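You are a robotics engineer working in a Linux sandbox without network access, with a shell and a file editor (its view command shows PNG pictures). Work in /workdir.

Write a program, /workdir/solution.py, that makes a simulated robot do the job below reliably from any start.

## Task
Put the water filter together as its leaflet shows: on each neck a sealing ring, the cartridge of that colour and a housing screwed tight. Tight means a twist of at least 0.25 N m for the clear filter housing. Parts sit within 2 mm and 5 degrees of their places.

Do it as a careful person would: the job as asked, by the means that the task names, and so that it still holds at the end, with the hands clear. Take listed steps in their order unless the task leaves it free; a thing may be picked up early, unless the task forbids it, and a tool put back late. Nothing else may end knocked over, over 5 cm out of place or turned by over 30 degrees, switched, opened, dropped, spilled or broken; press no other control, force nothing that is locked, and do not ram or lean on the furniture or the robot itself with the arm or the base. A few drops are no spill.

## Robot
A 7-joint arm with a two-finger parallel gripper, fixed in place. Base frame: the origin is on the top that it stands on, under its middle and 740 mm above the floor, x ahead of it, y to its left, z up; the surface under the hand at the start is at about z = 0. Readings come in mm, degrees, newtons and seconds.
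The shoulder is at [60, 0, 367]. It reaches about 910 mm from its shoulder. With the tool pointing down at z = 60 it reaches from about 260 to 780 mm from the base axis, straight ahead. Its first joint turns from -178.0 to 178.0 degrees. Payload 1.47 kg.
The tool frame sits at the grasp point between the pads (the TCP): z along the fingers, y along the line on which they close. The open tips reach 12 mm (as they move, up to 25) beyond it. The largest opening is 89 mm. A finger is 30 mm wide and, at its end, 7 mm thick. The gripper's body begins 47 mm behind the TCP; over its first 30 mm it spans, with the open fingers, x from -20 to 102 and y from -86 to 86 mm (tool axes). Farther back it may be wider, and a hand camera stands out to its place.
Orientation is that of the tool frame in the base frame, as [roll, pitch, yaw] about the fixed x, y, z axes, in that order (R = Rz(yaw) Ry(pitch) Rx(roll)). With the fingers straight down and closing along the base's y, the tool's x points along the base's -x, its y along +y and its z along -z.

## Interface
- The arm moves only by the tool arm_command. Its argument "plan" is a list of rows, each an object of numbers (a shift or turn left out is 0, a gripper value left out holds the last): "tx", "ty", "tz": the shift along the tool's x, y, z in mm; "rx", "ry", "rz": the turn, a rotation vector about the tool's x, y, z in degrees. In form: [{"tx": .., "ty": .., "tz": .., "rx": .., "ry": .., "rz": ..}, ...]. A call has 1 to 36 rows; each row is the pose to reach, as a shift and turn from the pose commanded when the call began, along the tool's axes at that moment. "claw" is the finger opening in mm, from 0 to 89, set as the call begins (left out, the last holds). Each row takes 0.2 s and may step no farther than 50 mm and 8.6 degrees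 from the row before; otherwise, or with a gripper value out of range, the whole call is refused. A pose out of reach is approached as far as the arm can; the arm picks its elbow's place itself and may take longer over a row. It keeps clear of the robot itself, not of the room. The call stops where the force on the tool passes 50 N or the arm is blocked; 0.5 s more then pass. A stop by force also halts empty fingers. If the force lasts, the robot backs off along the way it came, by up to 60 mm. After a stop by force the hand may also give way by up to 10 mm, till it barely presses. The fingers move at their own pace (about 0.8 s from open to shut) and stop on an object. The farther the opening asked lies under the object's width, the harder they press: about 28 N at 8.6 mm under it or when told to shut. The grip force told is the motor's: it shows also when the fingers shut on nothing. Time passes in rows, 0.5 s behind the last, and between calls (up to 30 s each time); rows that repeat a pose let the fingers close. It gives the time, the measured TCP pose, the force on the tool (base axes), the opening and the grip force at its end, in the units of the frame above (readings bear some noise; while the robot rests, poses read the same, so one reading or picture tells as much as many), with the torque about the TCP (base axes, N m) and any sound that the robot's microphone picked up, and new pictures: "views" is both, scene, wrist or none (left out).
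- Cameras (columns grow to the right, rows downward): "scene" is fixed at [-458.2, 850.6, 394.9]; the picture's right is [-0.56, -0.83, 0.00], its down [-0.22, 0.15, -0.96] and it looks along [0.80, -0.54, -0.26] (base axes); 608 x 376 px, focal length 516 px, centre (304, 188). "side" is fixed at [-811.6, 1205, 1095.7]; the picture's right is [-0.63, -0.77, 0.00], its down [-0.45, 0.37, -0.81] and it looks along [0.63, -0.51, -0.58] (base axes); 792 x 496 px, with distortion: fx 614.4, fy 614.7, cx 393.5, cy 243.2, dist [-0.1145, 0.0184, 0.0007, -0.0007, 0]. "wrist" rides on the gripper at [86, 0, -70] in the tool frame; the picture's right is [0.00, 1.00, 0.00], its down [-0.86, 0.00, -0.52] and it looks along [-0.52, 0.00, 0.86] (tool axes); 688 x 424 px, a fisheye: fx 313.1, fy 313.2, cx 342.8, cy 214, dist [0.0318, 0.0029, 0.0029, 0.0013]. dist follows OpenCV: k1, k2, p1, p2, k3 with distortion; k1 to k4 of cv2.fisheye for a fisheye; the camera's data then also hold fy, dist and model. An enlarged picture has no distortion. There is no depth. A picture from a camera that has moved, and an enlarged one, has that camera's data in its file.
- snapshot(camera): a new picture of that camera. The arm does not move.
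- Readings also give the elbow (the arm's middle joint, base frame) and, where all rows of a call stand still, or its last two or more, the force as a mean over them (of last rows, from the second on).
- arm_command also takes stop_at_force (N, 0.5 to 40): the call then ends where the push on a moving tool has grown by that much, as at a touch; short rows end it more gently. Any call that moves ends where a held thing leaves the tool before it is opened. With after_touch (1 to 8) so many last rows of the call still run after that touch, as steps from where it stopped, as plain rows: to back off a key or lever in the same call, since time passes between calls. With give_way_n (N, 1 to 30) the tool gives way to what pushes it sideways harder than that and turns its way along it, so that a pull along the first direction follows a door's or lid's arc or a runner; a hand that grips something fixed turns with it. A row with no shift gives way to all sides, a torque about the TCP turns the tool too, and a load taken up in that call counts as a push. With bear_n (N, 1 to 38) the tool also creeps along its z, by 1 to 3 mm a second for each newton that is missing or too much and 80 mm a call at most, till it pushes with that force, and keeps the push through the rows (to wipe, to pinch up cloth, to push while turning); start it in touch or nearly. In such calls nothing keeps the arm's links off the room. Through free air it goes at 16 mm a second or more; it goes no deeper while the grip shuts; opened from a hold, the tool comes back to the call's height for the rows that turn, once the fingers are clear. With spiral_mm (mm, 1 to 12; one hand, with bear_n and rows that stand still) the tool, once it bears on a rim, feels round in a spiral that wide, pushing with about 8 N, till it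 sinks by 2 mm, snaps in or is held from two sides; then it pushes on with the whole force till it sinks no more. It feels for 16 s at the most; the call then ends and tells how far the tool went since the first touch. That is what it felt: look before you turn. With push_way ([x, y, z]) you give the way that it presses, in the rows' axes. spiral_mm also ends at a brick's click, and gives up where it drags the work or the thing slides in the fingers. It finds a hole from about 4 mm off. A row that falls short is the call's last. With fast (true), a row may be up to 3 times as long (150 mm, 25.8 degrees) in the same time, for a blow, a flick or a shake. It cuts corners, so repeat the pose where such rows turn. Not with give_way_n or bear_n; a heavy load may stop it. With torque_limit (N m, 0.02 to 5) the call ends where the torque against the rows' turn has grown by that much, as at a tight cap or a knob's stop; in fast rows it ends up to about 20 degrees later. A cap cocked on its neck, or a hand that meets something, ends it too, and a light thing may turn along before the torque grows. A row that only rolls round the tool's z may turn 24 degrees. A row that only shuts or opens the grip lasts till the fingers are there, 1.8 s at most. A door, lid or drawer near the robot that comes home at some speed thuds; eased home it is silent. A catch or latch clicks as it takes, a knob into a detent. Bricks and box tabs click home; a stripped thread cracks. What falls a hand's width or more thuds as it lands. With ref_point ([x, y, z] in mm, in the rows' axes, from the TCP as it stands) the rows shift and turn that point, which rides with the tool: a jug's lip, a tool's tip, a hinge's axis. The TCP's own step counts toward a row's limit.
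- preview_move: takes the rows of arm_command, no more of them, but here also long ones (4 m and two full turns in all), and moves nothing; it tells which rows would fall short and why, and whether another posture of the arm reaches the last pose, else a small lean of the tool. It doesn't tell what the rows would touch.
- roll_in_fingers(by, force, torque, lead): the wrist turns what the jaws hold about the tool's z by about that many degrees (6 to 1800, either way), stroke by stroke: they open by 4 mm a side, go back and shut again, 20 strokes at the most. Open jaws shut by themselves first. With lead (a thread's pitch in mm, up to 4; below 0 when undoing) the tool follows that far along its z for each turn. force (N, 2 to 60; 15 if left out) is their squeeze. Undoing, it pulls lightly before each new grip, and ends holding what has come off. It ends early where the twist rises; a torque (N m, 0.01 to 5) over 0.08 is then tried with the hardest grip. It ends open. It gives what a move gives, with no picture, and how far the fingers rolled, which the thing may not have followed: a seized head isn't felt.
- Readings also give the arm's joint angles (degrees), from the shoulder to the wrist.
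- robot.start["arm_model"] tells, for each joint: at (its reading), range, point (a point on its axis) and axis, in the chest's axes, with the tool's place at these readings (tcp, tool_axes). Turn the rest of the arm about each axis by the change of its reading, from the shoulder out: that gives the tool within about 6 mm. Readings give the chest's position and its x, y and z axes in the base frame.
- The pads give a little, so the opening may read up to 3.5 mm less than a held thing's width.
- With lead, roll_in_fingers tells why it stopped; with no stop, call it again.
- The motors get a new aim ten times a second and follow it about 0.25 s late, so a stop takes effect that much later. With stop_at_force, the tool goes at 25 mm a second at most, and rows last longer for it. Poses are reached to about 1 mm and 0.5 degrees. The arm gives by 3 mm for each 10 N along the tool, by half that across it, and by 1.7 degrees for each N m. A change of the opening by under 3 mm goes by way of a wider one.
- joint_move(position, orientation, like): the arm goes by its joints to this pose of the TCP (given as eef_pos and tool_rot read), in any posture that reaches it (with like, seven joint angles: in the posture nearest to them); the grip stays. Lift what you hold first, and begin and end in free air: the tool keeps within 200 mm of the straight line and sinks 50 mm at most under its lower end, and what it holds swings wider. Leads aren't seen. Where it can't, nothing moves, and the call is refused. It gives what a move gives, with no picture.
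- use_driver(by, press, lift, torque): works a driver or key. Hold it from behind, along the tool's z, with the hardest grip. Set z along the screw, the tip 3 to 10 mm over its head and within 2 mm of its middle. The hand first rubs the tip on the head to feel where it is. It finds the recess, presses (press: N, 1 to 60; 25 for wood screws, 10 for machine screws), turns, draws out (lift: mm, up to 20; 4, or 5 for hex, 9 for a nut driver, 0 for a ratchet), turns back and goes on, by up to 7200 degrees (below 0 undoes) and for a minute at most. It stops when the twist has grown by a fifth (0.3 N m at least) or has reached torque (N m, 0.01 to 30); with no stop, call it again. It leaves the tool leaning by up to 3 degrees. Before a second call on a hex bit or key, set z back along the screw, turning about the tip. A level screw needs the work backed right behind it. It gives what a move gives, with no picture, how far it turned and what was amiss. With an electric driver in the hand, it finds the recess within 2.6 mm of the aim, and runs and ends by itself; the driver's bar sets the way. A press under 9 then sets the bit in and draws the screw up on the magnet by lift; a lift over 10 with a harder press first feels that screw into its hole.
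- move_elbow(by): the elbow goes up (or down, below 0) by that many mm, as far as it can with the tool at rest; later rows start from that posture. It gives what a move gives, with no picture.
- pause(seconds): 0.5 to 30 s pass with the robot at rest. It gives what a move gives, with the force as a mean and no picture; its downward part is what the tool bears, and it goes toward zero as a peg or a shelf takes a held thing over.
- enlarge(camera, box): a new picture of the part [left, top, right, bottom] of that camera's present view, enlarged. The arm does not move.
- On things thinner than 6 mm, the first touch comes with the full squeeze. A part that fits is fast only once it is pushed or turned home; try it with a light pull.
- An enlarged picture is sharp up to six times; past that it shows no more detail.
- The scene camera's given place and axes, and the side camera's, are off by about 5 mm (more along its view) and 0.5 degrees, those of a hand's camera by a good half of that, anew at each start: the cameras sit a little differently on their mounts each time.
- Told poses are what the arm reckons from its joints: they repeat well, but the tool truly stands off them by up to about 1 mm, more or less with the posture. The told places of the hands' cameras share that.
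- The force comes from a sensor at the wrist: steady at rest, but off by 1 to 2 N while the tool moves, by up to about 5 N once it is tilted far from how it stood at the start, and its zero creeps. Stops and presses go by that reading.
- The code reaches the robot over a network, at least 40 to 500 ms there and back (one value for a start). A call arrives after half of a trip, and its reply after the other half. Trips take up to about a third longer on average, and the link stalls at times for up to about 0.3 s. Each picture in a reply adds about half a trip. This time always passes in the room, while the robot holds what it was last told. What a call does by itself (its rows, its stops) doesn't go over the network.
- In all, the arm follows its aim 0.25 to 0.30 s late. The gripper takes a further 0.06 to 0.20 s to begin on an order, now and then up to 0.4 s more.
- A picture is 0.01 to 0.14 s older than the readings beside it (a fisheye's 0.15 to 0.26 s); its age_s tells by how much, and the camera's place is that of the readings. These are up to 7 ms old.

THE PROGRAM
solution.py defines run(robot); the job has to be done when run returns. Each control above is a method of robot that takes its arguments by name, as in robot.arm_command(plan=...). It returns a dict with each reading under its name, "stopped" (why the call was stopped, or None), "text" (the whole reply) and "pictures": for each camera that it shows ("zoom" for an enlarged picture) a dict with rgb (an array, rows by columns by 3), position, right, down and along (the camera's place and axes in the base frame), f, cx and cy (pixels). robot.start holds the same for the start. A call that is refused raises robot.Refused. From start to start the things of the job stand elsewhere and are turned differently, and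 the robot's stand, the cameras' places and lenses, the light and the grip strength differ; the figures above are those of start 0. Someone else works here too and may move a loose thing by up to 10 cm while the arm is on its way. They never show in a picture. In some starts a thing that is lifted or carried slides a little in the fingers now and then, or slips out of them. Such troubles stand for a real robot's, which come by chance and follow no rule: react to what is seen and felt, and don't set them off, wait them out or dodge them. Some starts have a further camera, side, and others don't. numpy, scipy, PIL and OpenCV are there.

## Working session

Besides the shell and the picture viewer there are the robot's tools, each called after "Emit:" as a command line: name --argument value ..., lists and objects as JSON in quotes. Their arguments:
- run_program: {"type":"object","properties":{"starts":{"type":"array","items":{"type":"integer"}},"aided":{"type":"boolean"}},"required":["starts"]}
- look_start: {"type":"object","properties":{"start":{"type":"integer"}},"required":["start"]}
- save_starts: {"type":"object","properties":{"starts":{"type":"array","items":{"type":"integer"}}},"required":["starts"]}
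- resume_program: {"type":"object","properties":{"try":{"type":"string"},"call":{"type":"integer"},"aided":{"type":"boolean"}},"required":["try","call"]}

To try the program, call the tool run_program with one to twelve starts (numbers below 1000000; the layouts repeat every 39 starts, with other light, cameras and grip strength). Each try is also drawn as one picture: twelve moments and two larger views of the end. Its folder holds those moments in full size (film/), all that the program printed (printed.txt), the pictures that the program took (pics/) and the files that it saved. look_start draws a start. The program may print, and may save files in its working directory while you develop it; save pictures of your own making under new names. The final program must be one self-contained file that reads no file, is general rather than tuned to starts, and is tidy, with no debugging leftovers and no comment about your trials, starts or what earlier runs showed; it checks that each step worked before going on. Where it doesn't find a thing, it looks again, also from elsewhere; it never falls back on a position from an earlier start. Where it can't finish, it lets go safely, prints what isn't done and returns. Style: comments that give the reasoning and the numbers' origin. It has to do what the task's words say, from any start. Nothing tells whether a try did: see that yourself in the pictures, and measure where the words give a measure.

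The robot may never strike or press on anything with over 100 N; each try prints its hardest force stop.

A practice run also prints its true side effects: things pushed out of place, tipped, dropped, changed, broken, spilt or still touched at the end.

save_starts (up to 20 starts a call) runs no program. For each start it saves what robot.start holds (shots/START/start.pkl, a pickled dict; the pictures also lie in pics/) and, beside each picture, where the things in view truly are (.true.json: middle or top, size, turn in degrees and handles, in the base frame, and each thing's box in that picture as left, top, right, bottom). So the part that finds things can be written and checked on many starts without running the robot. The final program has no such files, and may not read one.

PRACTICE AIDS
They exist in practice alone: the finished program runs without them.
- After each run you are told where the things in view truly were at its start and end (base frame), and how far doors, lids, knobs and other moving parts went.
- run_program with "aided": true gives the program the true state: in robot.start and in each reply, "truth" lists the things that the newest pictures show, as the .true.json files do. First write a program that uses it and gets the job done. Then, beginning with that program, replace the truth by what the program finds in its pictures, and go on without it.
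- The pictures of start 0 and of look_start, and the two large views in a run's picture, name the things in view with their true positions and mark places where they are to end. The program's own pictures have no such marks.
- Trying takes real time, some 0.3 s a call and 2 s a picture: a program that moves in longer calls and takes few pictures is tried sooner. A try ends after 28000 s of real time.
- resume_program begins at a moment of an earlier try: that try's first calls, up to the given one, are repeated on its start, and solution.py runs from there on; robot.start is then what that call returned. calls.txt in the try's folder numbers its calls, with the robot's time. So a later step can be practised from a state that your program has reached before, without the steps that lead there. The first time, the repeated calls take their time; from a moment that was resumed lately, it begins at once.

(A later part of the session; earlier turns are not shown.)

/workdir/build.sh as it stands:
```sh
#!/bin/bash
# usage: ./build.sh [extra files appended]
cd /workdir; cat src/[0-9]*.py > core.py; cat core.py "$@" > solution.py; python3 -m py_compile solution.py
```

```bash
cd /workdir && cat src/6_measure.py
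```

```text
# ---------------------------------------------------------------- measuring by edges

def hoop(radius, z, count=40, x=0.0):
    """A level circle: its points and their tangents."""
    points = circle(count)
    return points * radius + (x, 0, z), np.cross(UP, points)


def joined(pieces):
    return tuple(np.vstack(column) for column in zip(*pieces))


def cylinder_outline(eye, radius, low, high, count=20):
    return tuple(column[0] for column in silhouette(eye[None], radius, low, high, count))


def hole_outline(eye, radius, low, high, count=36):
    """The edge of what can be seen through a round hole: near side on top, far side underneath."""
    points, tangents = hoop(radius, 0.0, count)
    near = points[:, :2] @ eye[:2] > radius ** 2
    points[:, 2] = np.where(near == (eye[2] > 0), high, low)
    return points, tangents


def part_outline(kind, eye):
    if kind == "ring":
        return joined([cylinder_outline(eye, *RING_EDGE), hole_outline(eye, *RING_HOLE)])
    if kind in COLOURS:
        return cylinder_outline(eye, *CARTRIDGE_EDGE)
    # Of the clear tube only the two sides show; its end arcs are the outline's first 40 points.
    sides = tuple(column[40:] for column in cylinder_outline(eye, *TUBE_WALL))
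    pieces = [cylinder_outline(eye, *COLLAR), sides, cylinder_outline(eye, *BUTTON, 10)]
    for z, outward in zip(COLLAR_BORE[1:], (-1, 1)):
        if (eye[2] - z) * outward > 0.25 * np.hypot(*eye[:2]):
            pieces.append(hoop(COLLAR_BORE[0], z, 30))
    return joined(pieces)


def base_outline(eye):
    """The labels' borders, and of each neck's rim the edges with something else behind them."""
    pieces = []
    for x in NECK_X:
        for along in (0, 1):
            half = LABEL_HALF[[along, 1 - along]]
            border = grid(np.linspace(-0.8, 0.8, int(half[0] * 0.6)) * half[0], (-half[1], half[1]), [0])[:, [along, 1 - along, 2]]
            pieces.append((border + (x, LABEL_Y, DECK), np.tile(np.eye(3)[along], (len(border), 1))))
        for radius, side in ((NECK_INNER, 1), (NECK_OUTER, -1)):
            points, tangents = hoop(radius, RIM, 36, x)
            keep = side * (points[:, :2] - (x, 0)) @ unit(eye[:2] - (x, 0)) > 3
            pieces.append((points[keep], tangents[keep]))
    return joined(pieces)


def hidden(eye, points, parts):
    """Which points lie behind one of the parts, seen from the eye."""
    rays = (points[:, None] + unit(eye - points)[:, None] * np.arange(2.0, 170, 5)[:, None]).reshape(-1, 3)
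    behind = np.zeros(len(points), bool)
    for part in parts:
        inside = part_distance(rays, part) < 1.5
        if part.kind == "ring":
            inside &= np.hypot(*part.pose.local(rays)[:, :2].T) > RING_HOLE[0] - 1
        behind |= inside.reshape(len(points), -1).any(1)
    return behind


def find_edges(view, points, tangents, reach):
    """The strongest edge within `reach` mm across each outline point: pixels, normals and strengths."""
    pixels, scale = view.pixels(points), view.scale(points)[:, None]
    along = unit(view.pixels(points + 0.3 * tangents) - pixels)
    normals = along[:, ::-1] * (1, -1)

    def profile(image, middles, offsets):
        line = middles[:, None] + normals[:, None] * offsets[..., None]
        return sum(view.sample(image, line + (along * scale * side)[:, None]) for side in (-0.5, 0, 0.5)) / 3

    # A change of hue counts more than one of brightness, which shadows give too.
    shares = np.linspace(-1, 1, 41)
    change = np.linalg.norm(np.gradient(profile(view.tones, pixels, shares * reach * scale), axis=1) * (1, 1, 0.35), axis=2)
    best = np.argmax(change * (1 - 0.5 * shares ** 2), axis=1)
    strength = change[np.arange(len(points)), best] / (reach * scale[:, 0] / 20)
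    pixels = pixels + normals * (shares[best] * reach)[:, None] * scale
    # Logarithms draw an edge toward its dark side, so it is placed halfway between the plain colours.
    offsets = np.linspace(-4, 4, 17)
    colours = profile(view.rgb.astype(np.float32), pixels, offsets[None])
    step = colours[:, -3:].mean(1) - colours[:, :3].mean(1)
    way = np.einsum("mkc,mc->mk", colours - colours[:, :3].mean(1, keepdims=True), step) / ((step ** 2).sum(1, keepdims=True) + 1e-6)
    shift = np.clip((0.5 - np.clip(way, 0, 1).mean(1)) * 8.5, -2.5, 2.5)
    return pixels + normals * shift[:, None], normals, strength


def fit_edges(views, outline, place, spread, blockers=(), reaches=(4.0, 2.0, 1.0)):
    """Fits the numbers that `place(numbers, view)` turns into a pose, so that the outline lies on edges.

    `spread` tells how far each number may be off 0. Each picture may also shift by some
    0.4 mm, as the arm's reckoning does. Gives the numbers and the share of the outline that fits.
    """
    count, spread = len(spread), np.r_[spread, np.full(3 * len(views), 0.4)]

    def pose_in(x, index):
        numbers = x * spread
        return place(numbers[:count], views[index]).shifted(numbers[count + 3 * index:][:3])

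    def misses(x):
        return np.concatenate([((views[index].pixels(pose_in(x, index)(points)) - edges) * normals).sum(1)
                               for index, (points, edges, normals) in enumerate(marks)])

    x = np.zeros(len(spread))
    for reach in reaches:
        marks, weights = [], []
        for index, view in enumerate(views):
            pose = pose_in(x, index)
            points, tangents = outline(pose.local(view.pose.p))
            pixels = view.pixels(pose(points))
            seen = view.shows(pixels, 8) & (view.sample(view.free, pixels) > 0.9) & ~hidden(view.pose.p, pose(points), blockers)
            points, tangents = points[seen], tangents[seen]
            edges, normals, strength = find_edges(view, pose(points), tangents @ pose.rot.T, reach)
            marks.append((points, edges, normals / view.scale(pose(points))[:, None]))
            weights.append(ramp(strength, 0.006, 0.02))
        weights = np.concatenate(weights or [[]])
        if len(weights) < 15:
            return x[:count] * spread[:count], 0.0
        # Misses beyond a quarter of the reach belong to other edges and count ever less.
        soft = reach / 4
        x = least_squares(lambda x: np.r_[weights * soft / 0.5 * np.arctan(misses(x) / soft), x], x, max_nfev=12).x
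    return x[:count] * spread[:count], float((weights * (np.abs(misses(x)) < 0.6)).mean())


def nudge(numbers):
    """Three shifts and a rotation vector as a pose."""
    return Pose(numbers[:3], turn(numbers[3:6]))


def fit_part(views, part, blockers, spread, axes=np.eye(3), reaches=(6.0, 4.0, 2.0, 1.0)):
    """The part with its pose from close-ups, and how well it fits; `spread` limits shifts and turns along `axes`."""
    def place(numbers, _=None):
        axis = turn(axes @ numbers[3:]) @ part.pose.z
        return Pose(part.pose.p + axes @ numbers[:3], swing(part.pose.z, axis) @ part.pose.rot)

    numbers, quality = fit_edges(views, lambda eye: part_outline(part.kind, eye), place, spread, blockers, reaches)
    return Part(part.kind, place(numbers)), quality


def resting(part, room):
    """The part standing or lying on the floor under it, whichever is nearer to its pose."""
    middle, axis = part.pose.p, part.pose.z
    floor = room.floor(middle)[0]
    if abs(axis[2]) > 0.7:
        return Part(part.kind, Pose.along(np.r_[middle[:2], floor + part.length / 2], UP * np.sign(axis[2])))
    return Part(part.kind, Pose.along(np.r_[middle[:2], floor + part.radius], axis * (1, 1, 0)))


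def measure_part(views, part, blockers, room):
    """Fits a roughly known part from several starts, since edges side by side can be mistaken for each other."""
    free, level = (6, 6, 6, 8, 8, 8), (6, 6, 0.7, 1, 1, 8)

    def starts():
        yield resting(part, room), level
        yield part, free
        seed = part.pose((0, 0, -43.0 if part.kind == "housing" else 0.0))
        by_colour = Part(part.kind, search_part(Evidence(views, part.kind, blur=4.0), room, part.kind, seed)[0])
        yield resting(by_colour, room), level
        yield by_colour, free
        for shift in circle(4) * 4:
            yield Part(part.kind, best[0].pose.shifted(shift)), free

    best = part, 0.0
    for start, spread in starts():
        found, _ = fit_part(views, start, blockers, spread)
        best = max(best, fit_part(views, found, blockers, free, reaches=(2.0, 1.0, 1.0)), key=lambda fit: fit[1])
        if best[1] > 0.85:
            break
    return best


def fit_base(views, base, blockers=()):
    """The base's pose and how well it fits. Edges are only found within some 5 mm, so other starts round about are tried too."""
    best = base, 0.0
    for shift in np.vstack([np.zeros(3), circle(6) * 7]):
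        def place(numbers, _=None, start=base.shifted(shift)):
            return start @ nudge(np.r_[numbers[:3], 0, 0, numbers[3]])

        numbers, quality = fit_edges(views, base_outline, place, (4, 4, 0.05, 2), blockers, (6.0, 4.0, 2.0, 1.0))
        best = max(best, (place(numbers), quality), key=lambda fit: fit[1])
        if best[1] > 0.7:
            break
    return best


def fit_mount(views, base, blockers=()):
    """The error of the camera's mount, from pictures of the base taken with the hand turned different ways."""
    def mount(numbers):
        return Pose(CAMERA) @ nudge(numbers) @ Pose(-CAMERA)

    def moved(numbers):
        return base @ nudge(np.r_[numbers[6:9], 0, 0, numbers[9]])

    def place(numbers, view):
        return view.tool @ mount(numbers).inverse() @ view.tool.inverse() @ moved(numbers)

    numbers, quality = fit_edges(views, base_outline, place, [3.0] * 3 + [0.4] * 3 + [5, 5, 0.5, 2], blockers, (7.0, 5.0, 3.0, 2.0, 1.0))
    return mount(numbers), moved(numbers), quality


def bore_shade(view, part):
    """Which end of a cartridge faces the camera, and how much darker its middle is than smooth shading explains.

    Bores measure 0.13 and more, closed ends under 0.06. None if the end is seen too flat.
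    """
    eye = part.pose.local(view.pose.p)
    sign = np.sign(eye[2])
    if abs(eye[2]) - part.length / 2 < 0.3 * np.hypot(*eye[:2]):
        return None
    # The bore's chamfer, from 5 to 8 mm off the axis, is left out.
    radii = np.repeat((1.5, 3.0, 4.5, 8.5, 10.0, 11.5), 24)
    points = np.tile(circle(24), (6, 1)) * radii[:, None]
    light = view.sample(view.tones, view.pixels(part.pose(points + UP * sign * part.length / 2)))[:, 2]
    x, y = points[:, 0], points[:, 1]
    terms = np.c_[radii < 6, np.ones(len(x)), x, y, x * x, x * y, y * y]
    return sign, -np.linalg.lstsq(terms, light, rcond=None)[0][0]


def read_labels(views, base):
    """The colours of the labels in front of the three necks."""
    face = grid(np.linspace(-15, 15, 9), LABEL_Y + np.linspace(-4, 4, 3), [DECK])
    likeness = [{colour: Evidence(views, colour).share(base(face + (x, 0, 0)), 0).mean() for colour in COLOURS} for x in NECK_X]
    return max(itertools.permutations(COLOURS), key=lambda order: sum(row[colour] for row, colour in zip(likeness, order)))


def upside_down(views, part):
    """Whether a part's axis is to be turned round: a cartridge's bore is at its lower end, a ring has none."""
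    if part.kind not in COLOURS:
        return part.kind == "ring" and part.tilt > 90
    shades = filter(None, (bore_shade(view, part) for view in views))
    return sum(sign * np.clip(shade - 0.08, -0.05, 0.1) for sign, shade in shades) > 0
```

```bash
cd /workdir && export OMP_NUM_THREADS=1 OPENBLAS_NUM_THREADS=1 && ./build.sh dev_log.py && (timeout 400 python3 t_plan.py 20 | tail -3 & timeout 400 python3 t_plan.py 6 | tail -3; wait) ; rm -rf src_038; cp -r src src_038
```

```text
20 0 t711 calls 202 pics 55 sets 2 blind 0 detours 4 hops 11/6 ref 1/0 lev 24 jump 12 short 0 cpu 40  jmax131 tops 324/34 276/11
6 0 t1093 calls 338 pics 55 sets 2 blind 0 detours 18 hops 65/33 ref 10/0 lev 30 jump 11 short 0 cpu 77  jmax142 tops 324/45 284/31 191/28 231/4 382/56 318/47 280/1 356/52 493/65
```

Emit:
run_program --starts '[118,121,123,124,128,131,134,140,142,143,146,149]'

```text
start 118: the program ran to its end; ended at 1301 s after 605 calls; force stops 0; side effects: none; picture: runs/038_start118/film.png
truly, at the start (base frame, mm): red sealing ring middle [399.0, 139.0, 22.0], turned 45.0 degrees; white filter cartridge middle [281.0, -237.0, 52.0], turned -157.0 degrees; red sealing ring middle [466.0, 71.0, 22.0], turned 45.0 degrees; black filter cartridge middle [385.0, -141.0, 52.0], turned -175.0 degrees; red sealing ring middle [533.0, 4.0, 22.0], turned 45.0 degrees; orange filter cartridge middle [83.0, -292.0, 52.0], turned 29.0 degrees; clear filter housing middle [472.0, 177.0, 63.0], turned -47.0 degrees; clear filter housing middle [778.0, 57.0, 26.0], turned 107.0 degrees; clear filter housing middle [445.0, -31.0, 63.0], turned 72.0 degrees; filter base middle [257.0, -44.0, 79.0], turned -135.0 degrees; green parts board middle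 [314.0, -81.0, 10.0], turned -135.0 degrees
truly, at the end (base frame, mm): red sealing ring middle [342.0, 33.0, 42.0], turned 91.0 degrees; white filter cartridge middle [342.0, 33.0, 80.0], turned -21.0 degrees; red sealing ring middle [283.0, -27.0, 42.0], turned -180.0 degrees; black filter cartridge middle [282.0, -27.0, 80.0], turned 73.0 degrees; red sealing ring middle [222.0, -87.0, 42.0], turned -18.0 degrees; orange filter cartridge middle [222.0, -87.0, 80.0], turned -81.0 degrees; clear filter housing middle [282.0, -27.0, 95.0], turned 130.0 degrees; clear filter housing middle [222.0, -87.0, 95.0], turned 76.0 degrees; clear filter housing middle [342.0, 33.0, 95.0], turned 158.0 degrees; filter base middle [257.0, -44.0, 79.0], turned -135.0 degrees; green parts board middle [314.0, -81.0, 10.0], turned -135.0 degrees; filter leaflet middle [500.0, -289.0, 133.0], turned -134.0 degrees
The filter is put together.

start 121: the program ran to its end; ended at 1070 s after 526 calls; force stops 0; side effects: none; picture: runs/038_start121/film.png
truly, at the start (base frame, mm): red sealing ring middle [184.0, 430.0, 22.0], turned 90.0 degrees; white filter cartridge middle [262.0, -214.0, 16.0], turned 172.0 degrees; red sealing ring middle [279.0, 430.0, 22.0], turned 90.0 degrees; black filter cartridge middle [381.0, -10.0, 52.0], turned 175.0 degrees; red sealing ring middle [374.0, 430.0, 22.0], turned 90.0 degrees; orange filter cartridge middle [366.0, -154.0, 52.0], turned 154.0 degrees; clear filter housing middle [311.0, 292.0, 63.0], turned -43.0 degrees; clear filter housing middle [192.0, 507.0, 63.0], turned 147.0 degrees; clear filter housing middle [524.0, 634.0, 26.0], turned 94.0 degrees; filter leaflet middle [564.0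, 225.0, 133.0], turned -90.0 degrees; green parts board middle [279.0, 215.0, 10.0], turned -90.0 degrees; filter base middle [213.0, 200.0, 79.0], turned -90.0 degrees
truly, at the end (base frame, mm): red sealing ring middle [218.0, 316.0, 42.0], turned -90.0 degrees; white filter cartridge middle [219.0, 315.0, 80.0], turned -140.0 degrees; red sealing ring middle [219.0, 230.0, 42.0], turned -120.0 degrees; black filter cartridge middle [219.0, 231.0, 80.0], turned -48.0 degrees; red sealing ring middle [218.0, 145.0, 42.0], turned -104.0 degrees; orange filter cartridge middle [219.0, 146.0, 80.0], turned 1.0 degrees; clear filter housing middle [219.0, 315.0, 95.0], turned 122.0 degrees; clear filter housing middle [219.0, 230.0, 95.0], turned -75.0 degrees; clear filter housing middle [219.0, 145.0, 95.0], turned -62.0 degrees; filter base middle [213.0, 201.0, 79.0], turned -90.0 degrees; green parts board middle [279.0, 215.0, 10.0], turned -90.0 degrees; filter leaflet middle [564.0, 225.0, 133.0], turned -90.0 degrees
The filter is put together.

start 123: the program ran to its end; ended at 1693 s after 1007 calls; force stops 0; side effects: none; picture: runs/038_start123/film.png
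truly, at the start (base frame, mm): red sealing ring middle [363.0, 103.0, 22.0], turned 45.0 degrees; white filter cartridge middle [81.0, -389.0, 52.0], turned 79.0 degrees; red sealing ring middle [431.0, 36.0, 22.0], turned 45.0 degrees; black filter cartridge middle [218.0, -478.0, 16.0], turned -133.0 degrees; red sealing ring middle [498.0, -31.0, 22.0], turned 45.0 degrees; orange filter cartridge middle [11.0, -368.0, 52.0], turned 18.0 degrees; clear filter housing middle [494.0, 127.0, 63.0], turned -129.0 degrees; clear filter housing middle [394.0, -103.0, 63.0], turned 10.0 degrees; clear filter housing middle [603.0, 26.0, 63.0], turned 4.0 degrees; filter leaflet middle [449.0, -350.0, 133.0], turned -136.0 degrees; green parts board middle [279.0, -116.0, 10.0], turned -135.0 degrees; filter base middle [222.0, -80.0, 79.0], turned -135.0 degrees
truly, at the end (base frame, mm): red sealing ring middle [299.0, 7.0, 42.0], turned 150.0 degrees; white filter cartridge middle [299.0, 7.0, 80.0], turned -165.0 degrees; red sealing ring middle [239.0, -54.0, 42.0], turned 29.0 degrees; black filter cartridge middle [240.0, -53.0, 80.0], turned -168.0 degrees; red sealing ring middle [180.0, -115.0, 42.0], turned -14.0 degrees; orange filter cartridge middle [180.0, -114.0, 80.0], turned -32.0 degrees; clear filter housing middle [240.0, -54.0, 95.0], turned 108.0 degrees; clear filter housing middle [299.0, 7.0, 95.0], turned 113.0 degrees; clear filter housing middle [180.0, -115.0, 95.0], turned -119.0 degrees; filter base middle [215.0, -71.0, 79.0], turned -134.0 degrees; green parts board middle [279.0, -116.0, 10.0], turned -135.0 degrees; filter leaflet middle [449.0, -350.0, 133.0], turned -136.0 degrees
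Looking again, because the black cartridge slipped out of the fingers
Looking again, because the orange cartridge does not go onto its neck
Looking again, because the fingers missed the housing
The filter is put together.

start 124: the program ran to its end; ended at 1544 s after 707 calls; force stops 0; side effects: none; picture: runs/038_start124/film.png
truly, at the start (base frame, mm): red sealing ring middle [328.0, 68.0, 22.0], turned 45.0 degrees; white filter cartridge middle [-110.0, -303.0, 52.0], turned 81.0 degrees; red sealing ring middle [395.0, 1.0, 22.0], turned 45.0 degrees; black filter cartridge middle [140.0, -453.0, 52.0], turned -84.0 degrees; red sealing ring middle [462.0, -67.0, 22.0], turned 45.0 degrees; orange filter cartridge middle [25.0, -448.0, 52.0], turned 3.0 degrees; clear filter housing middle [337.0, 261.0, 26.0], turned -135.0 degrees; clear filter housing middle [580.0, -68.0, 51.0], turned -115.0 degrees; clear filter housing middle [356.0, -134.0, 63.0], turned -109.0 degrees; red napkin middle [595.0, 225.0, 15.0], its own corners [[657.0, 217.0, 1.0], [659.0, 142.0, 1.0], [492.0, 189.0, 6.0], [610.0, 355.0, 1.0]], 35% lying open; filter base middle [186.0, -115.0, 79.0], turned -135.0 degrees
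truly, at the end (base frame, mm): red sealing ring middle [265.0, -30.0, 42.0], turned 151.0 degrees; white filter cartridge middle [265.0, -30.0, 80.0], turned 68.0 degrees; red sealing ring middle [208.0, -93.0, 42.0], turned -13.0 degrees; black filter cartridge middle [207.0, -93.0, 80.0], turned 163.0 degrees; red sealing ring middle [150.0, -155.0, 42.0], turned -73.0 degrees; orange filter cartridge middle [150.0, -155.0, 80.0], turned 25.0 degrees; clear filter housing middle [150.0, -155.0, 95.0], turned -104.0 degrees; clear filter housing middle [208.0, -93.0, 95.0], turned 127.0 degrees; clear filter housing middle [265.0, -30.0, 95.0], turned 42.0 degrees; filter base middle [183.0, -110.0, 79.0], turned -133.0 degrees; green parts board middle [243.0, -151.0, 10.0], turned -135.0 degrees; filter leaflet middle [436.0, -342.0, 133.0], turned -137.0 degrees
Looking again, because the filter base could not be measured
Looking again, because the filter base could not be measured
The filter is put together.

start 128: the program ran to its end; ended at 1011 s after 432 calls; force stops 0; side effects: none; picture: runs/038_start128/film.png
truly, at the start (base frame, mm): red sealing ring middle [530.0, -184.0, 22.0], turned 0.0 degrees; white filter cartridge middle [-19.0, -425.0, 52.0], turned -32.0 degrees; red sealing ring middle [530.0, -279.0, 22.0], turned 0.0 degrees; black filter cartridge middle [162.0, -345.0, 52.0], turned -11.0 degrees; red sealing ring middle [530.0, -374.0, 22.0], turned 0.0 degrees; orange filter cartridge middle [-17.0, -186.0, 52.0], turned 58.0 degrees; clear filter housing middle [609.0, -84.0, 51.0], turned -114.0 degrees; clear filter housing middle [284.0, -304.0, 63.0], turned -174.0 degrees; clear filter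 housing middle [612.0, -336.0, 63.0], turned 47.0 degrees; filter base middle [300.0, -213.0, 79.0], turned -180.0 degrees; green parts board middle [315.0, -279.0, 10.0], turned -180.0 degrees; filter leaflet middle [295.0, -542.0, 133.0], turned -180.0 degrees
truly, at the end (base frame, mm): red sealing ring middle [414.0, -218.0, 42.0], turned 180.0 degrees; white filter cartridge middle [415.0, -219.0, 80.0], turned -157.0 degrees; red sealing ring middle [330.0, -218.0, 42.0], turned -179.0 degrees; black filter cartridge middle [330.0, -218.0, 80.0], turned -119.0 degrees; red sealing ring middle [245.0, -218.0, 42.0], turned 162.0 degrees; orange filter cartridge middle [245.0, -218.0, 80.0], turned -115.0 degrees; clear filter housing middle [245.0, -218.0, 95.0], turned -41.0 degrees; clear filter housing middle [415.0, -218.0, 95.0], turned 7.0 degrees; clear filter housing middle [330.0, -218.0, 95.0], turned -153.0 degrees; filter base middle [300.0, -212.0, 79.0], turned 180.0 degrees; green parts board middle [315.0, -279.0, 10.0], turned 180.0 degrees; filter leaflet middle [295.0, -542.0, 133.0], turned -180.0 degrees
The filter is put together.

start 131: the program ran to its end; ended at 1275 s after 736 calls; force stops 0; side effects: none; picture: runs/038_start131/film.png
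truly, at the start (base frame, mm): red sealing ring middle [530.0, -184.0, 22.0], turned 0.0 degrees; white filter cartridge middle [-24.0, -168.0, 52.0], turned 52.0 degrees; red sealing ring middle [530.0, -279.0, 22.0], turned 0.0 degrees; black filter cartridge middle [77.0, -377.0, 52.0], turned -19.0 degrees; red sealing ring middle [530.0, -374.0, 22.0], turned 0.0 degrees; orange filter cartridge middle [165.0, -335.0, 52.0], turned 102.0 degrees; clear filter housing middle [630.0, -306.0, 63.0], turned -10.0 degrees; clear filter housing middle [627.0, -522.0, 26.0], turned 2.0 degrees; clear filter housing middle [376.0, -394.0, 63.0], turned 93.0 degrees; filter base middle [300.0, -213.0, 79.0], turned -180.0 degrees; green parts board middle [315.0, -279.0, 10.0], turned -180.0 degrees
truly, at the end (base frame, mm): red sealing ring middle [416.0, -219.0, 42.0], turned 164.0 degrees; white filter cartridge middle [415.0, -219.0, 80.0], turned -67.0 degrees; red sealing ring middle [330.0, -218.0, 42.0], turned -136.0 degrees; black filter cartridge middle [330.0, -219.0, 80.0], turned -56.0 degrees; red sealing ring middle [245.0, -220.0, 42.0], turned -168.0 degrees; orange filter cartridge middle [245.0, -220.0, 80.0], turned -50.0 degrees; clear filter housing middle [330.0, -219.0, 95.0], turned 92.0 degrees; clear filter housing middle [245.0, -219.0, 95.0], turned 86.0 degrees; clear filter housing middle [415.0, -219.0, 95.0], turned -92.0 degrees; filter base middle [300.0, -213.0, 79.0], turned -180.0 degrees; green parts board middle [315.0, -279.0, 10.0], turned 180.0 degrees; filter leaflet middle [339.0, -551.0, 133.0], turned -178.0 degrees
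Looking again, because the black cartridge slipped out of the fingers
Looking again, because the housing is not where it was seen
The filter is put together.

start 134: the program ran to its end; ended at 863 s after 396 calls; force stops 0; side effects: none; picture: runs/038_start134/film.png
truly, at the start (base frame, mm): red sealing ring middle [530.0, -184.0, 22.0], turned 0.0 degrees; white filter cartridge middle [267.0, -297.0, 52.0], turned 162.0 degrees; red sealing ring middle [530.0, -279.0, 22.0], turned 0.0 degrees; black filter cartridge middle [-35.0, -376.0, 52.0], turned 120.0 degrees; red sealing ring middle [530.0, -374.0, 22.0], turned 0.0 degrees; orange filter cartridge middle [238.0, -386.0, 52.0], turned -76.0 degrees; clear filter housing middle [583.0, -88.0, 51.0], turned 2.0 degrees; clear filter housing middle [544.0, -41.0, 25.0], turned -15.0 degrees; clear filter housing middle [428.0, -315.0, 63.0], turned -34.0 degrees; filter base middle [300.0, -213.0, 79.0], turned 180.0 degrees; green parts board middle [315.0, -279.0, 10.0], turned 180.0 degrees
truly, at the end (base frame, mm): red sealing ring middle [416.0, -219.0, 42.0], turned 161.0 degrees; white filter cartridge middle [415.0, -220.0, 80.0], turned -8.0 degrees; red sealing ring middle [330.0, -218.0, 42.0], turned -136.0 degrees; black filter cartridge middle [330.0, -219.0, 80.0], turned -92.0 degrees; red sealing ring middle [246.0, -219.0, 42.0], turned 178.0 degrees; orange filter cartridge middle [245.0, -219.0, 80.0], turned 123.0 degrees; clear filter housing middle [245.0, -219.0, 95.0], turned 78.0 degrees; clear filter housing middle [330.0, -219.0, 95.0], turned -38.0 degrees; clear filter housing middle [415.0, -219.0, 95.0], turned 129.0 degrees;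 filter base middle [300.0, -213.0, 79.0], turned 180.0 degrees; green parts board middle [315.0, -279.0, 10.0], turned 180.0 degrees; filter leaflet middle [302.0, -551.0, 133.0], turned 179.0 degrees
The filter is put together.

start 140: the program ran to its end; ended at 1016 s after 417 calls; force stops 0; side effects: none; picture: runs/038_start140/film.png
truly, at the start (base frame, mm): red sealing ring middle [530.0, -184.0, 22.0], turned 0.0 degrees; white filter cartridge middle [-99.0, -294.0, 16.0], turned 95.0 degrees; red sealing ring middle [530.0, -279.0, 22.0], turned 0.0 degrees; black filter cartridge middle [168.0, -384.0, 52.0], turned 163.0 degrees; red sealing ring middle [530.0, -374.0, 22.0], turned 0.0 degrees; orange filter cartridge middle [328.0, -302.0, 52.0], turned 129.0 degrees; clear filter housing middle [638.0, -48.0, 26.0], turned -178.0 degrees; clear filter housing middle [603.0, -309.0, 63.0], turned -5.0 degrees; clear filter housing middle [420.0, -375.0, 63.0], turned 45.0 degrees; filter base middle [300.0, -213.0, 79.0], turned 180.0 degrees; green parts board middle [315.0, -279.0, 10.0], turned 180.0 degrees; filter leaflet middle [305.0, -555.0, 133.0], turned 177.0 degrees
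truly, at the end (base frame, mm): red sealing ring middle [414.0, -218.0, 42.0], turned -179.0 degrees; white filter cartridge middle [416.0, -219.0, 80.0], turned -40.0 degrees; red sealing ring middle [330.0, -220.0, 42.0], turned -176.0 degrees; black filter cartridge middle [330.0, -219.0, 80.0], turned 12.0 degrees; red sealing ring middle [245.0, -220.0, 42.0], turned -119.0 degrees; orange filter cartridge middle [245.0, -220.0, 80.0], turned -47.0 degrees; clear filter housing middle [245.0, -219.0, 95.0], turned 140.0 degrees; clear filter housing middle [330.0, -219.0, 95.0], turned 150.0 degrees; clear filter housing middle [415.0, -219.0, 95.0], turned -143.0 degrees; filter base middle [300.0, -213.0, 79.0], turned -180.0 degrees; green parts board middle [315.0, -279.0, 10.0], turned 180.0 degrees; filter leaflet middle [305.0, -555.0, 133.0], turned 177.0 degrees
The filter is put together.

start 142: the program ran to its end; ended at 1177 s after 823 calls; force stops 0; side effects: none; picture: runs/038_start142/film.png
truly, at the start (base frame, mm): red sealing ring middle [399.0, 139.0, 22.0], turned 45.0 degrees; white filter cartridge middle [104.0, -312.0, 52.0], turned -85.0 degrees; red sealing ring middle [466.0, 71.0, 22.0], turned 45.0 degrees; black filter cartridge middle [95.0, -241.0, 52.0], turned -145.0 degrees; red sealing ring middle [533.0, 4.0, 22.0], turned 45.0 degrees; orange filter cartridge middle [379.0, -156.0, 52.0], turned -69.0 degrees; clear filter housing middle [438.0, 249.0, 63.0], turned -21.0 degrees; clear filter housing middle [492.0, -69.0, 63.0], turned -144.0 degrees; clear filter housing middle [709.0, 5.0, 26.0], turned -140.0 degrees; green parts board middle [314.0, -81.0, 10.0], turned -135.0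 degrees; filter base middle [257.0, -44.0, 79.0], turned -135.0 degrees; filter leaflet middle [453.0, -332.0, 133.0], turned -133.0 degrees
truly, at the end (base frame, mm): red sealing ring middle [343.0, 33.0, 42.0], turned -135.0 degrees; white filter cartridge middle [104.0, -312.0, 52.0], turned -85.0 degrees; red sealing ring middle [492.0, -146.0, 20.0], turned 173.0 degrees; black filter cartridge middle [95.0, -241.0, 52.0], turned -145.0 degrees; red sealing ring middle [283.0, -28.0, 42.0], turned 1.0 degrees; orange filter cartridge middle [379.0, -156.0, 52.0], turned -69.0 degrees; clear filter housing middle [438.0, 249.0, 63.0], turned -21.0 degrees; clear filter housing middle [492.0, -69.0, 63.0], turned -144.0 degrees; clear filter housing middle [745.0, 40.0, 26.0], turned -136.0 degrees; filter leaflet middle [453.0, -332.0, 133.0], turned -133.0 degrees; green parts board middle [314.0, -81.0, 10.0], turned -135.0 degrees; filter base middle [257.0, -44.0, 79.0], turned -135.0 degrees
Looking again, because the ring does not go onto its neck
Looking again, because the ring slipped out of the fingers
Looking again, because the ring slipped out of the fingers
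Looking again, because the ring slipped out of the fingers
Looking again, because there is no way to grip the ring
Looking again, because there is no way to grip the ring
Looking again, because there is no way to grip the ring
Looking again, because there is no way to grip the ring
Looking again, because there is no way to grip the ring
Not done: the cartridge of neck 1 from the inlet
Not done: the housing of neck 1 from the inlet
Not done: the cartridge of neck 2 from the inlet
Not done: the housing of neck 2 from the inlet
Not done: the ring of neck 3 from the inlet
Not done: the cartridge of neck 3 from the inlet
Not done: the housing of neck 3 from the inlet

start 143: the program ran to its end; ended at 2037 s after 1135 calls; force stops 0; side effects: none; picture: runs/038_start143/film.png
truly, at the start (base frame, mm): red sealing ring middle [363.0, 103.0, 22.0], turned 45.0 degrees; white filter cartridge middle [122.0, -307.0, 52.0], turned -170.0 degrees; red sealing ring middle [431.0, 36.0, 22.0], turned 45.0 degrees; black filter cartridge middle [221.0, -308.0, 52.0], turned 143.0 degrees; red sealing ring middle [498.0, -31.0, 22.0], turned 45.0 degrees; orange filter cartridge middle [28.0, -474.0, 16.0], turned -41.0 degrees; clear filter housing middle [320.0, 257.0, 25.0], turned 43.0 degrees; clear filter housing middle [472.0, 130.0, 63.0], turned -105.0 degrees; clear filter housing middle [364.0, -158.0, 63.0], turned 112.0 degrees; red napkin middle [631.0, 260.0, 15.0], its own corners [[693.0, 252.0, 1.0], [694.0, 177.0, 1.0], [527.0, 224.0, 6.0], [645.0, 390.0, 1.0]], 35% lying open
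truly, at the end (base frame, mm): red sealing ring middle [184.0, -120.0, 42.0], turned -42.0 degrees; white filter cartridge middle [303.0, 2.0, 80.0], turned 30.0 degrees; red sealing ring middle [303.0, 2.0, 42.0], turned 62.0 degrees; black filter cartridge middle [244.0, -59.0, 80.0], turned 0.0 degrees; red sealing ring middle [244.0, -60.0, 42.0], turned -38.0 degrees; orange filter cartridge middle [185.0, -120.0, 80.0], turned -113.0 degrees; clear filter housing middle [185.0, -120.0, 95.0], turned 67.0 degrees; clear filter housing middle [244.0, -59.0, 95.0], turned -110.0 degrees; clear filter housing middle [303.0, 2.0, 95.0], turned 161.0 degrees; filter base middle [219.0, -76.0, 79.0], turned -134.0 degrees; green parts board middle [279.0, -116.0, 10.0], turned -135.0 degrees; filter leaflet middle [482.0, -316.0, 133.0], turned -133.0 degrees
Looking again, because the ring has turned in the fingers
Looking again, because the ring has shifted in the fingers
Looking again, because the orange cartridge slipped out of the fingers
Looking again, because the housing has shifted in the fingers
Looking again, because the arm did not arrive: stopped in row 1: the arm was blocked (forearm on something outside); the commanded pose is now the measured one
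The filter is put together.

start 146: the program ran to its end; ended at 1499 s after 680 calls; force stops 0; side effects: none; picture: runs/038_start146/film.png
truly, at the start (base frame, mm): red sealing ring middle [280.0, -184.0, 22.0], turned 0.0 degrees; white filter cartridge middle [-195.0, -416.0, 52.0], turned 133.0 degrees; red sealing ring middle [280.0, -279.0, 22.0], turned 0.0 degrees; black filter cartridge middle [82.0, -304.0, 52.0], turned 20.0 degrees; red sealing ring middle [280.0, -374.0, 22.0], turned 0.0 degrees; orange filter cartridge middle [-355.0, -336.0, 16.0], turned -91.0 degrees; clear filter housing middle [364.0, -85.0, 51.0], turned -134.0 degrees; clear filter housing middle [178.0, -380.0, 63.0], turned -147.0 degrees; clear filter housing middle [372.0, -426.0, 63.0], turned -177.0 degrees; filter leaflet middle [59.0, -561.0, 133.0], turned -179.0 degrees; green parts board middle [65.0, -279.0, 10.0], turned -180.0 degrees; filter base middle [50.0, -213.0, 79.0], turned -180.0 degrees
truly, at the end (base frame, mm): red sealing ring middle [167.0, -206.0, 42.0], turned 47.0 degrees; white filter cartridge middle [167.0, -206.0, 80.0], turned -119.0 degrees; red sealing ring middle [81.0, -209.0, 42.0], turned 167.0 degrees; black filter cartridge middle [82.0, -209.0, 80.0], turned -163.0 degrees; red sealing ring middle [-3.0, -213.0, 42.0], turned -118.0 degrees; orange filter cartridge middle [-3.0, -213.0, 80.0], turned -168.0 degrees; clear filter housing middle [81.0, -209.0, 95.0], turned -22.0 degrees; clear filter housing middle [166.0, -206.0, 95.0], turned -100.0 degrees; clear filter housing middle [-4.0, -212.0, 95.0], turned -70.0 degrees; filter base middle [52.0, -204.0, 79.0], turned -178.0 degrees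; green parts board middle [65.0, -279.0, 10.0], turned 180.0 degrees; filter leaflet middle [59.0, -561.0, 133.0], turned -179.0 degrees
The filter is put together.

start 149: the program ran to its end; ended at 1222 s after 588 calls; force stops 0; side effects: none; picture: runs/038_start149/film.png
truly, at the start (base frame, mm): red sealing ring middle [363.0, 103.0, 22.0], turned 45.0 degrees; white filter cartridge middle [270.0, -197.0, 52.0], turned -143.0 degrees; red sealing ring middle [431.0, 36.0, 22.0], turned 45.0 degrees; black filter cartridge middle [-165.0, -266.0, 16.0], turned -65.0 degrees; red sealing ring middle [498.0, -31.0, 22.0], turned 45.0 degrees; orange filter cartridge middle [3.0, -318.0, 52.0], turned 74.0 degrees; clear filter housing middle [406.0, -49.0, 63.0], turned -162.0 degrees; clear filter housing middle [332.0, -120.0, 63.0], turned 163.0 degrees; clear filter housing middle [552.0, 71.0, 63.0], turned -178.0 degrees; filter leaflet middle [406.0, -383.0, 133.0], turned -132.0 degrees; green parts board middle [279.0, -116.0, 10.0], turned -135.0 degrees; filter base middle [222.0, -80.0, 79.0], turned -135.0 degrees
truly, at the end (base frame, mm): red sealing ring middle [304.0, 0.0, 42.0], turned -88.0 degrees; white filter cartridge middle [305.0, 1.0, 80.0], turned -70.0 degrees; red sealing ring middle [246.0, -61.0, 42.0], turned -62.0 degrees; black filter cartridge middle [246.0, -60.0, 80.0], turned -15.0 degrees; red sealing ring middle [185.0, -121.0, 42.0], turned -1.0 degrees; orange filter cartridge middle [186.0, -121.0, 80.0], turned 39.0 degrees; clear filter housing middle [305.0, 1.0, 95.0], turned -177.0 degrees; clear filter housing middle [245.0, -60.0, 95.0], turned -88.0 degrees; clear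 filter housing middle [186.0, -121.0, 95.0], turned -87.0 degrees; filter base middle [220.0, -77.0, 79.0], turned -134.0 degrees; green parts board middle [279.0, -116.0, 10.0], turned -135.0 degrees; filter leaflet middle [406.0, -383.0, 133.0], turned -132.0 degrees
The filter is put together.
```

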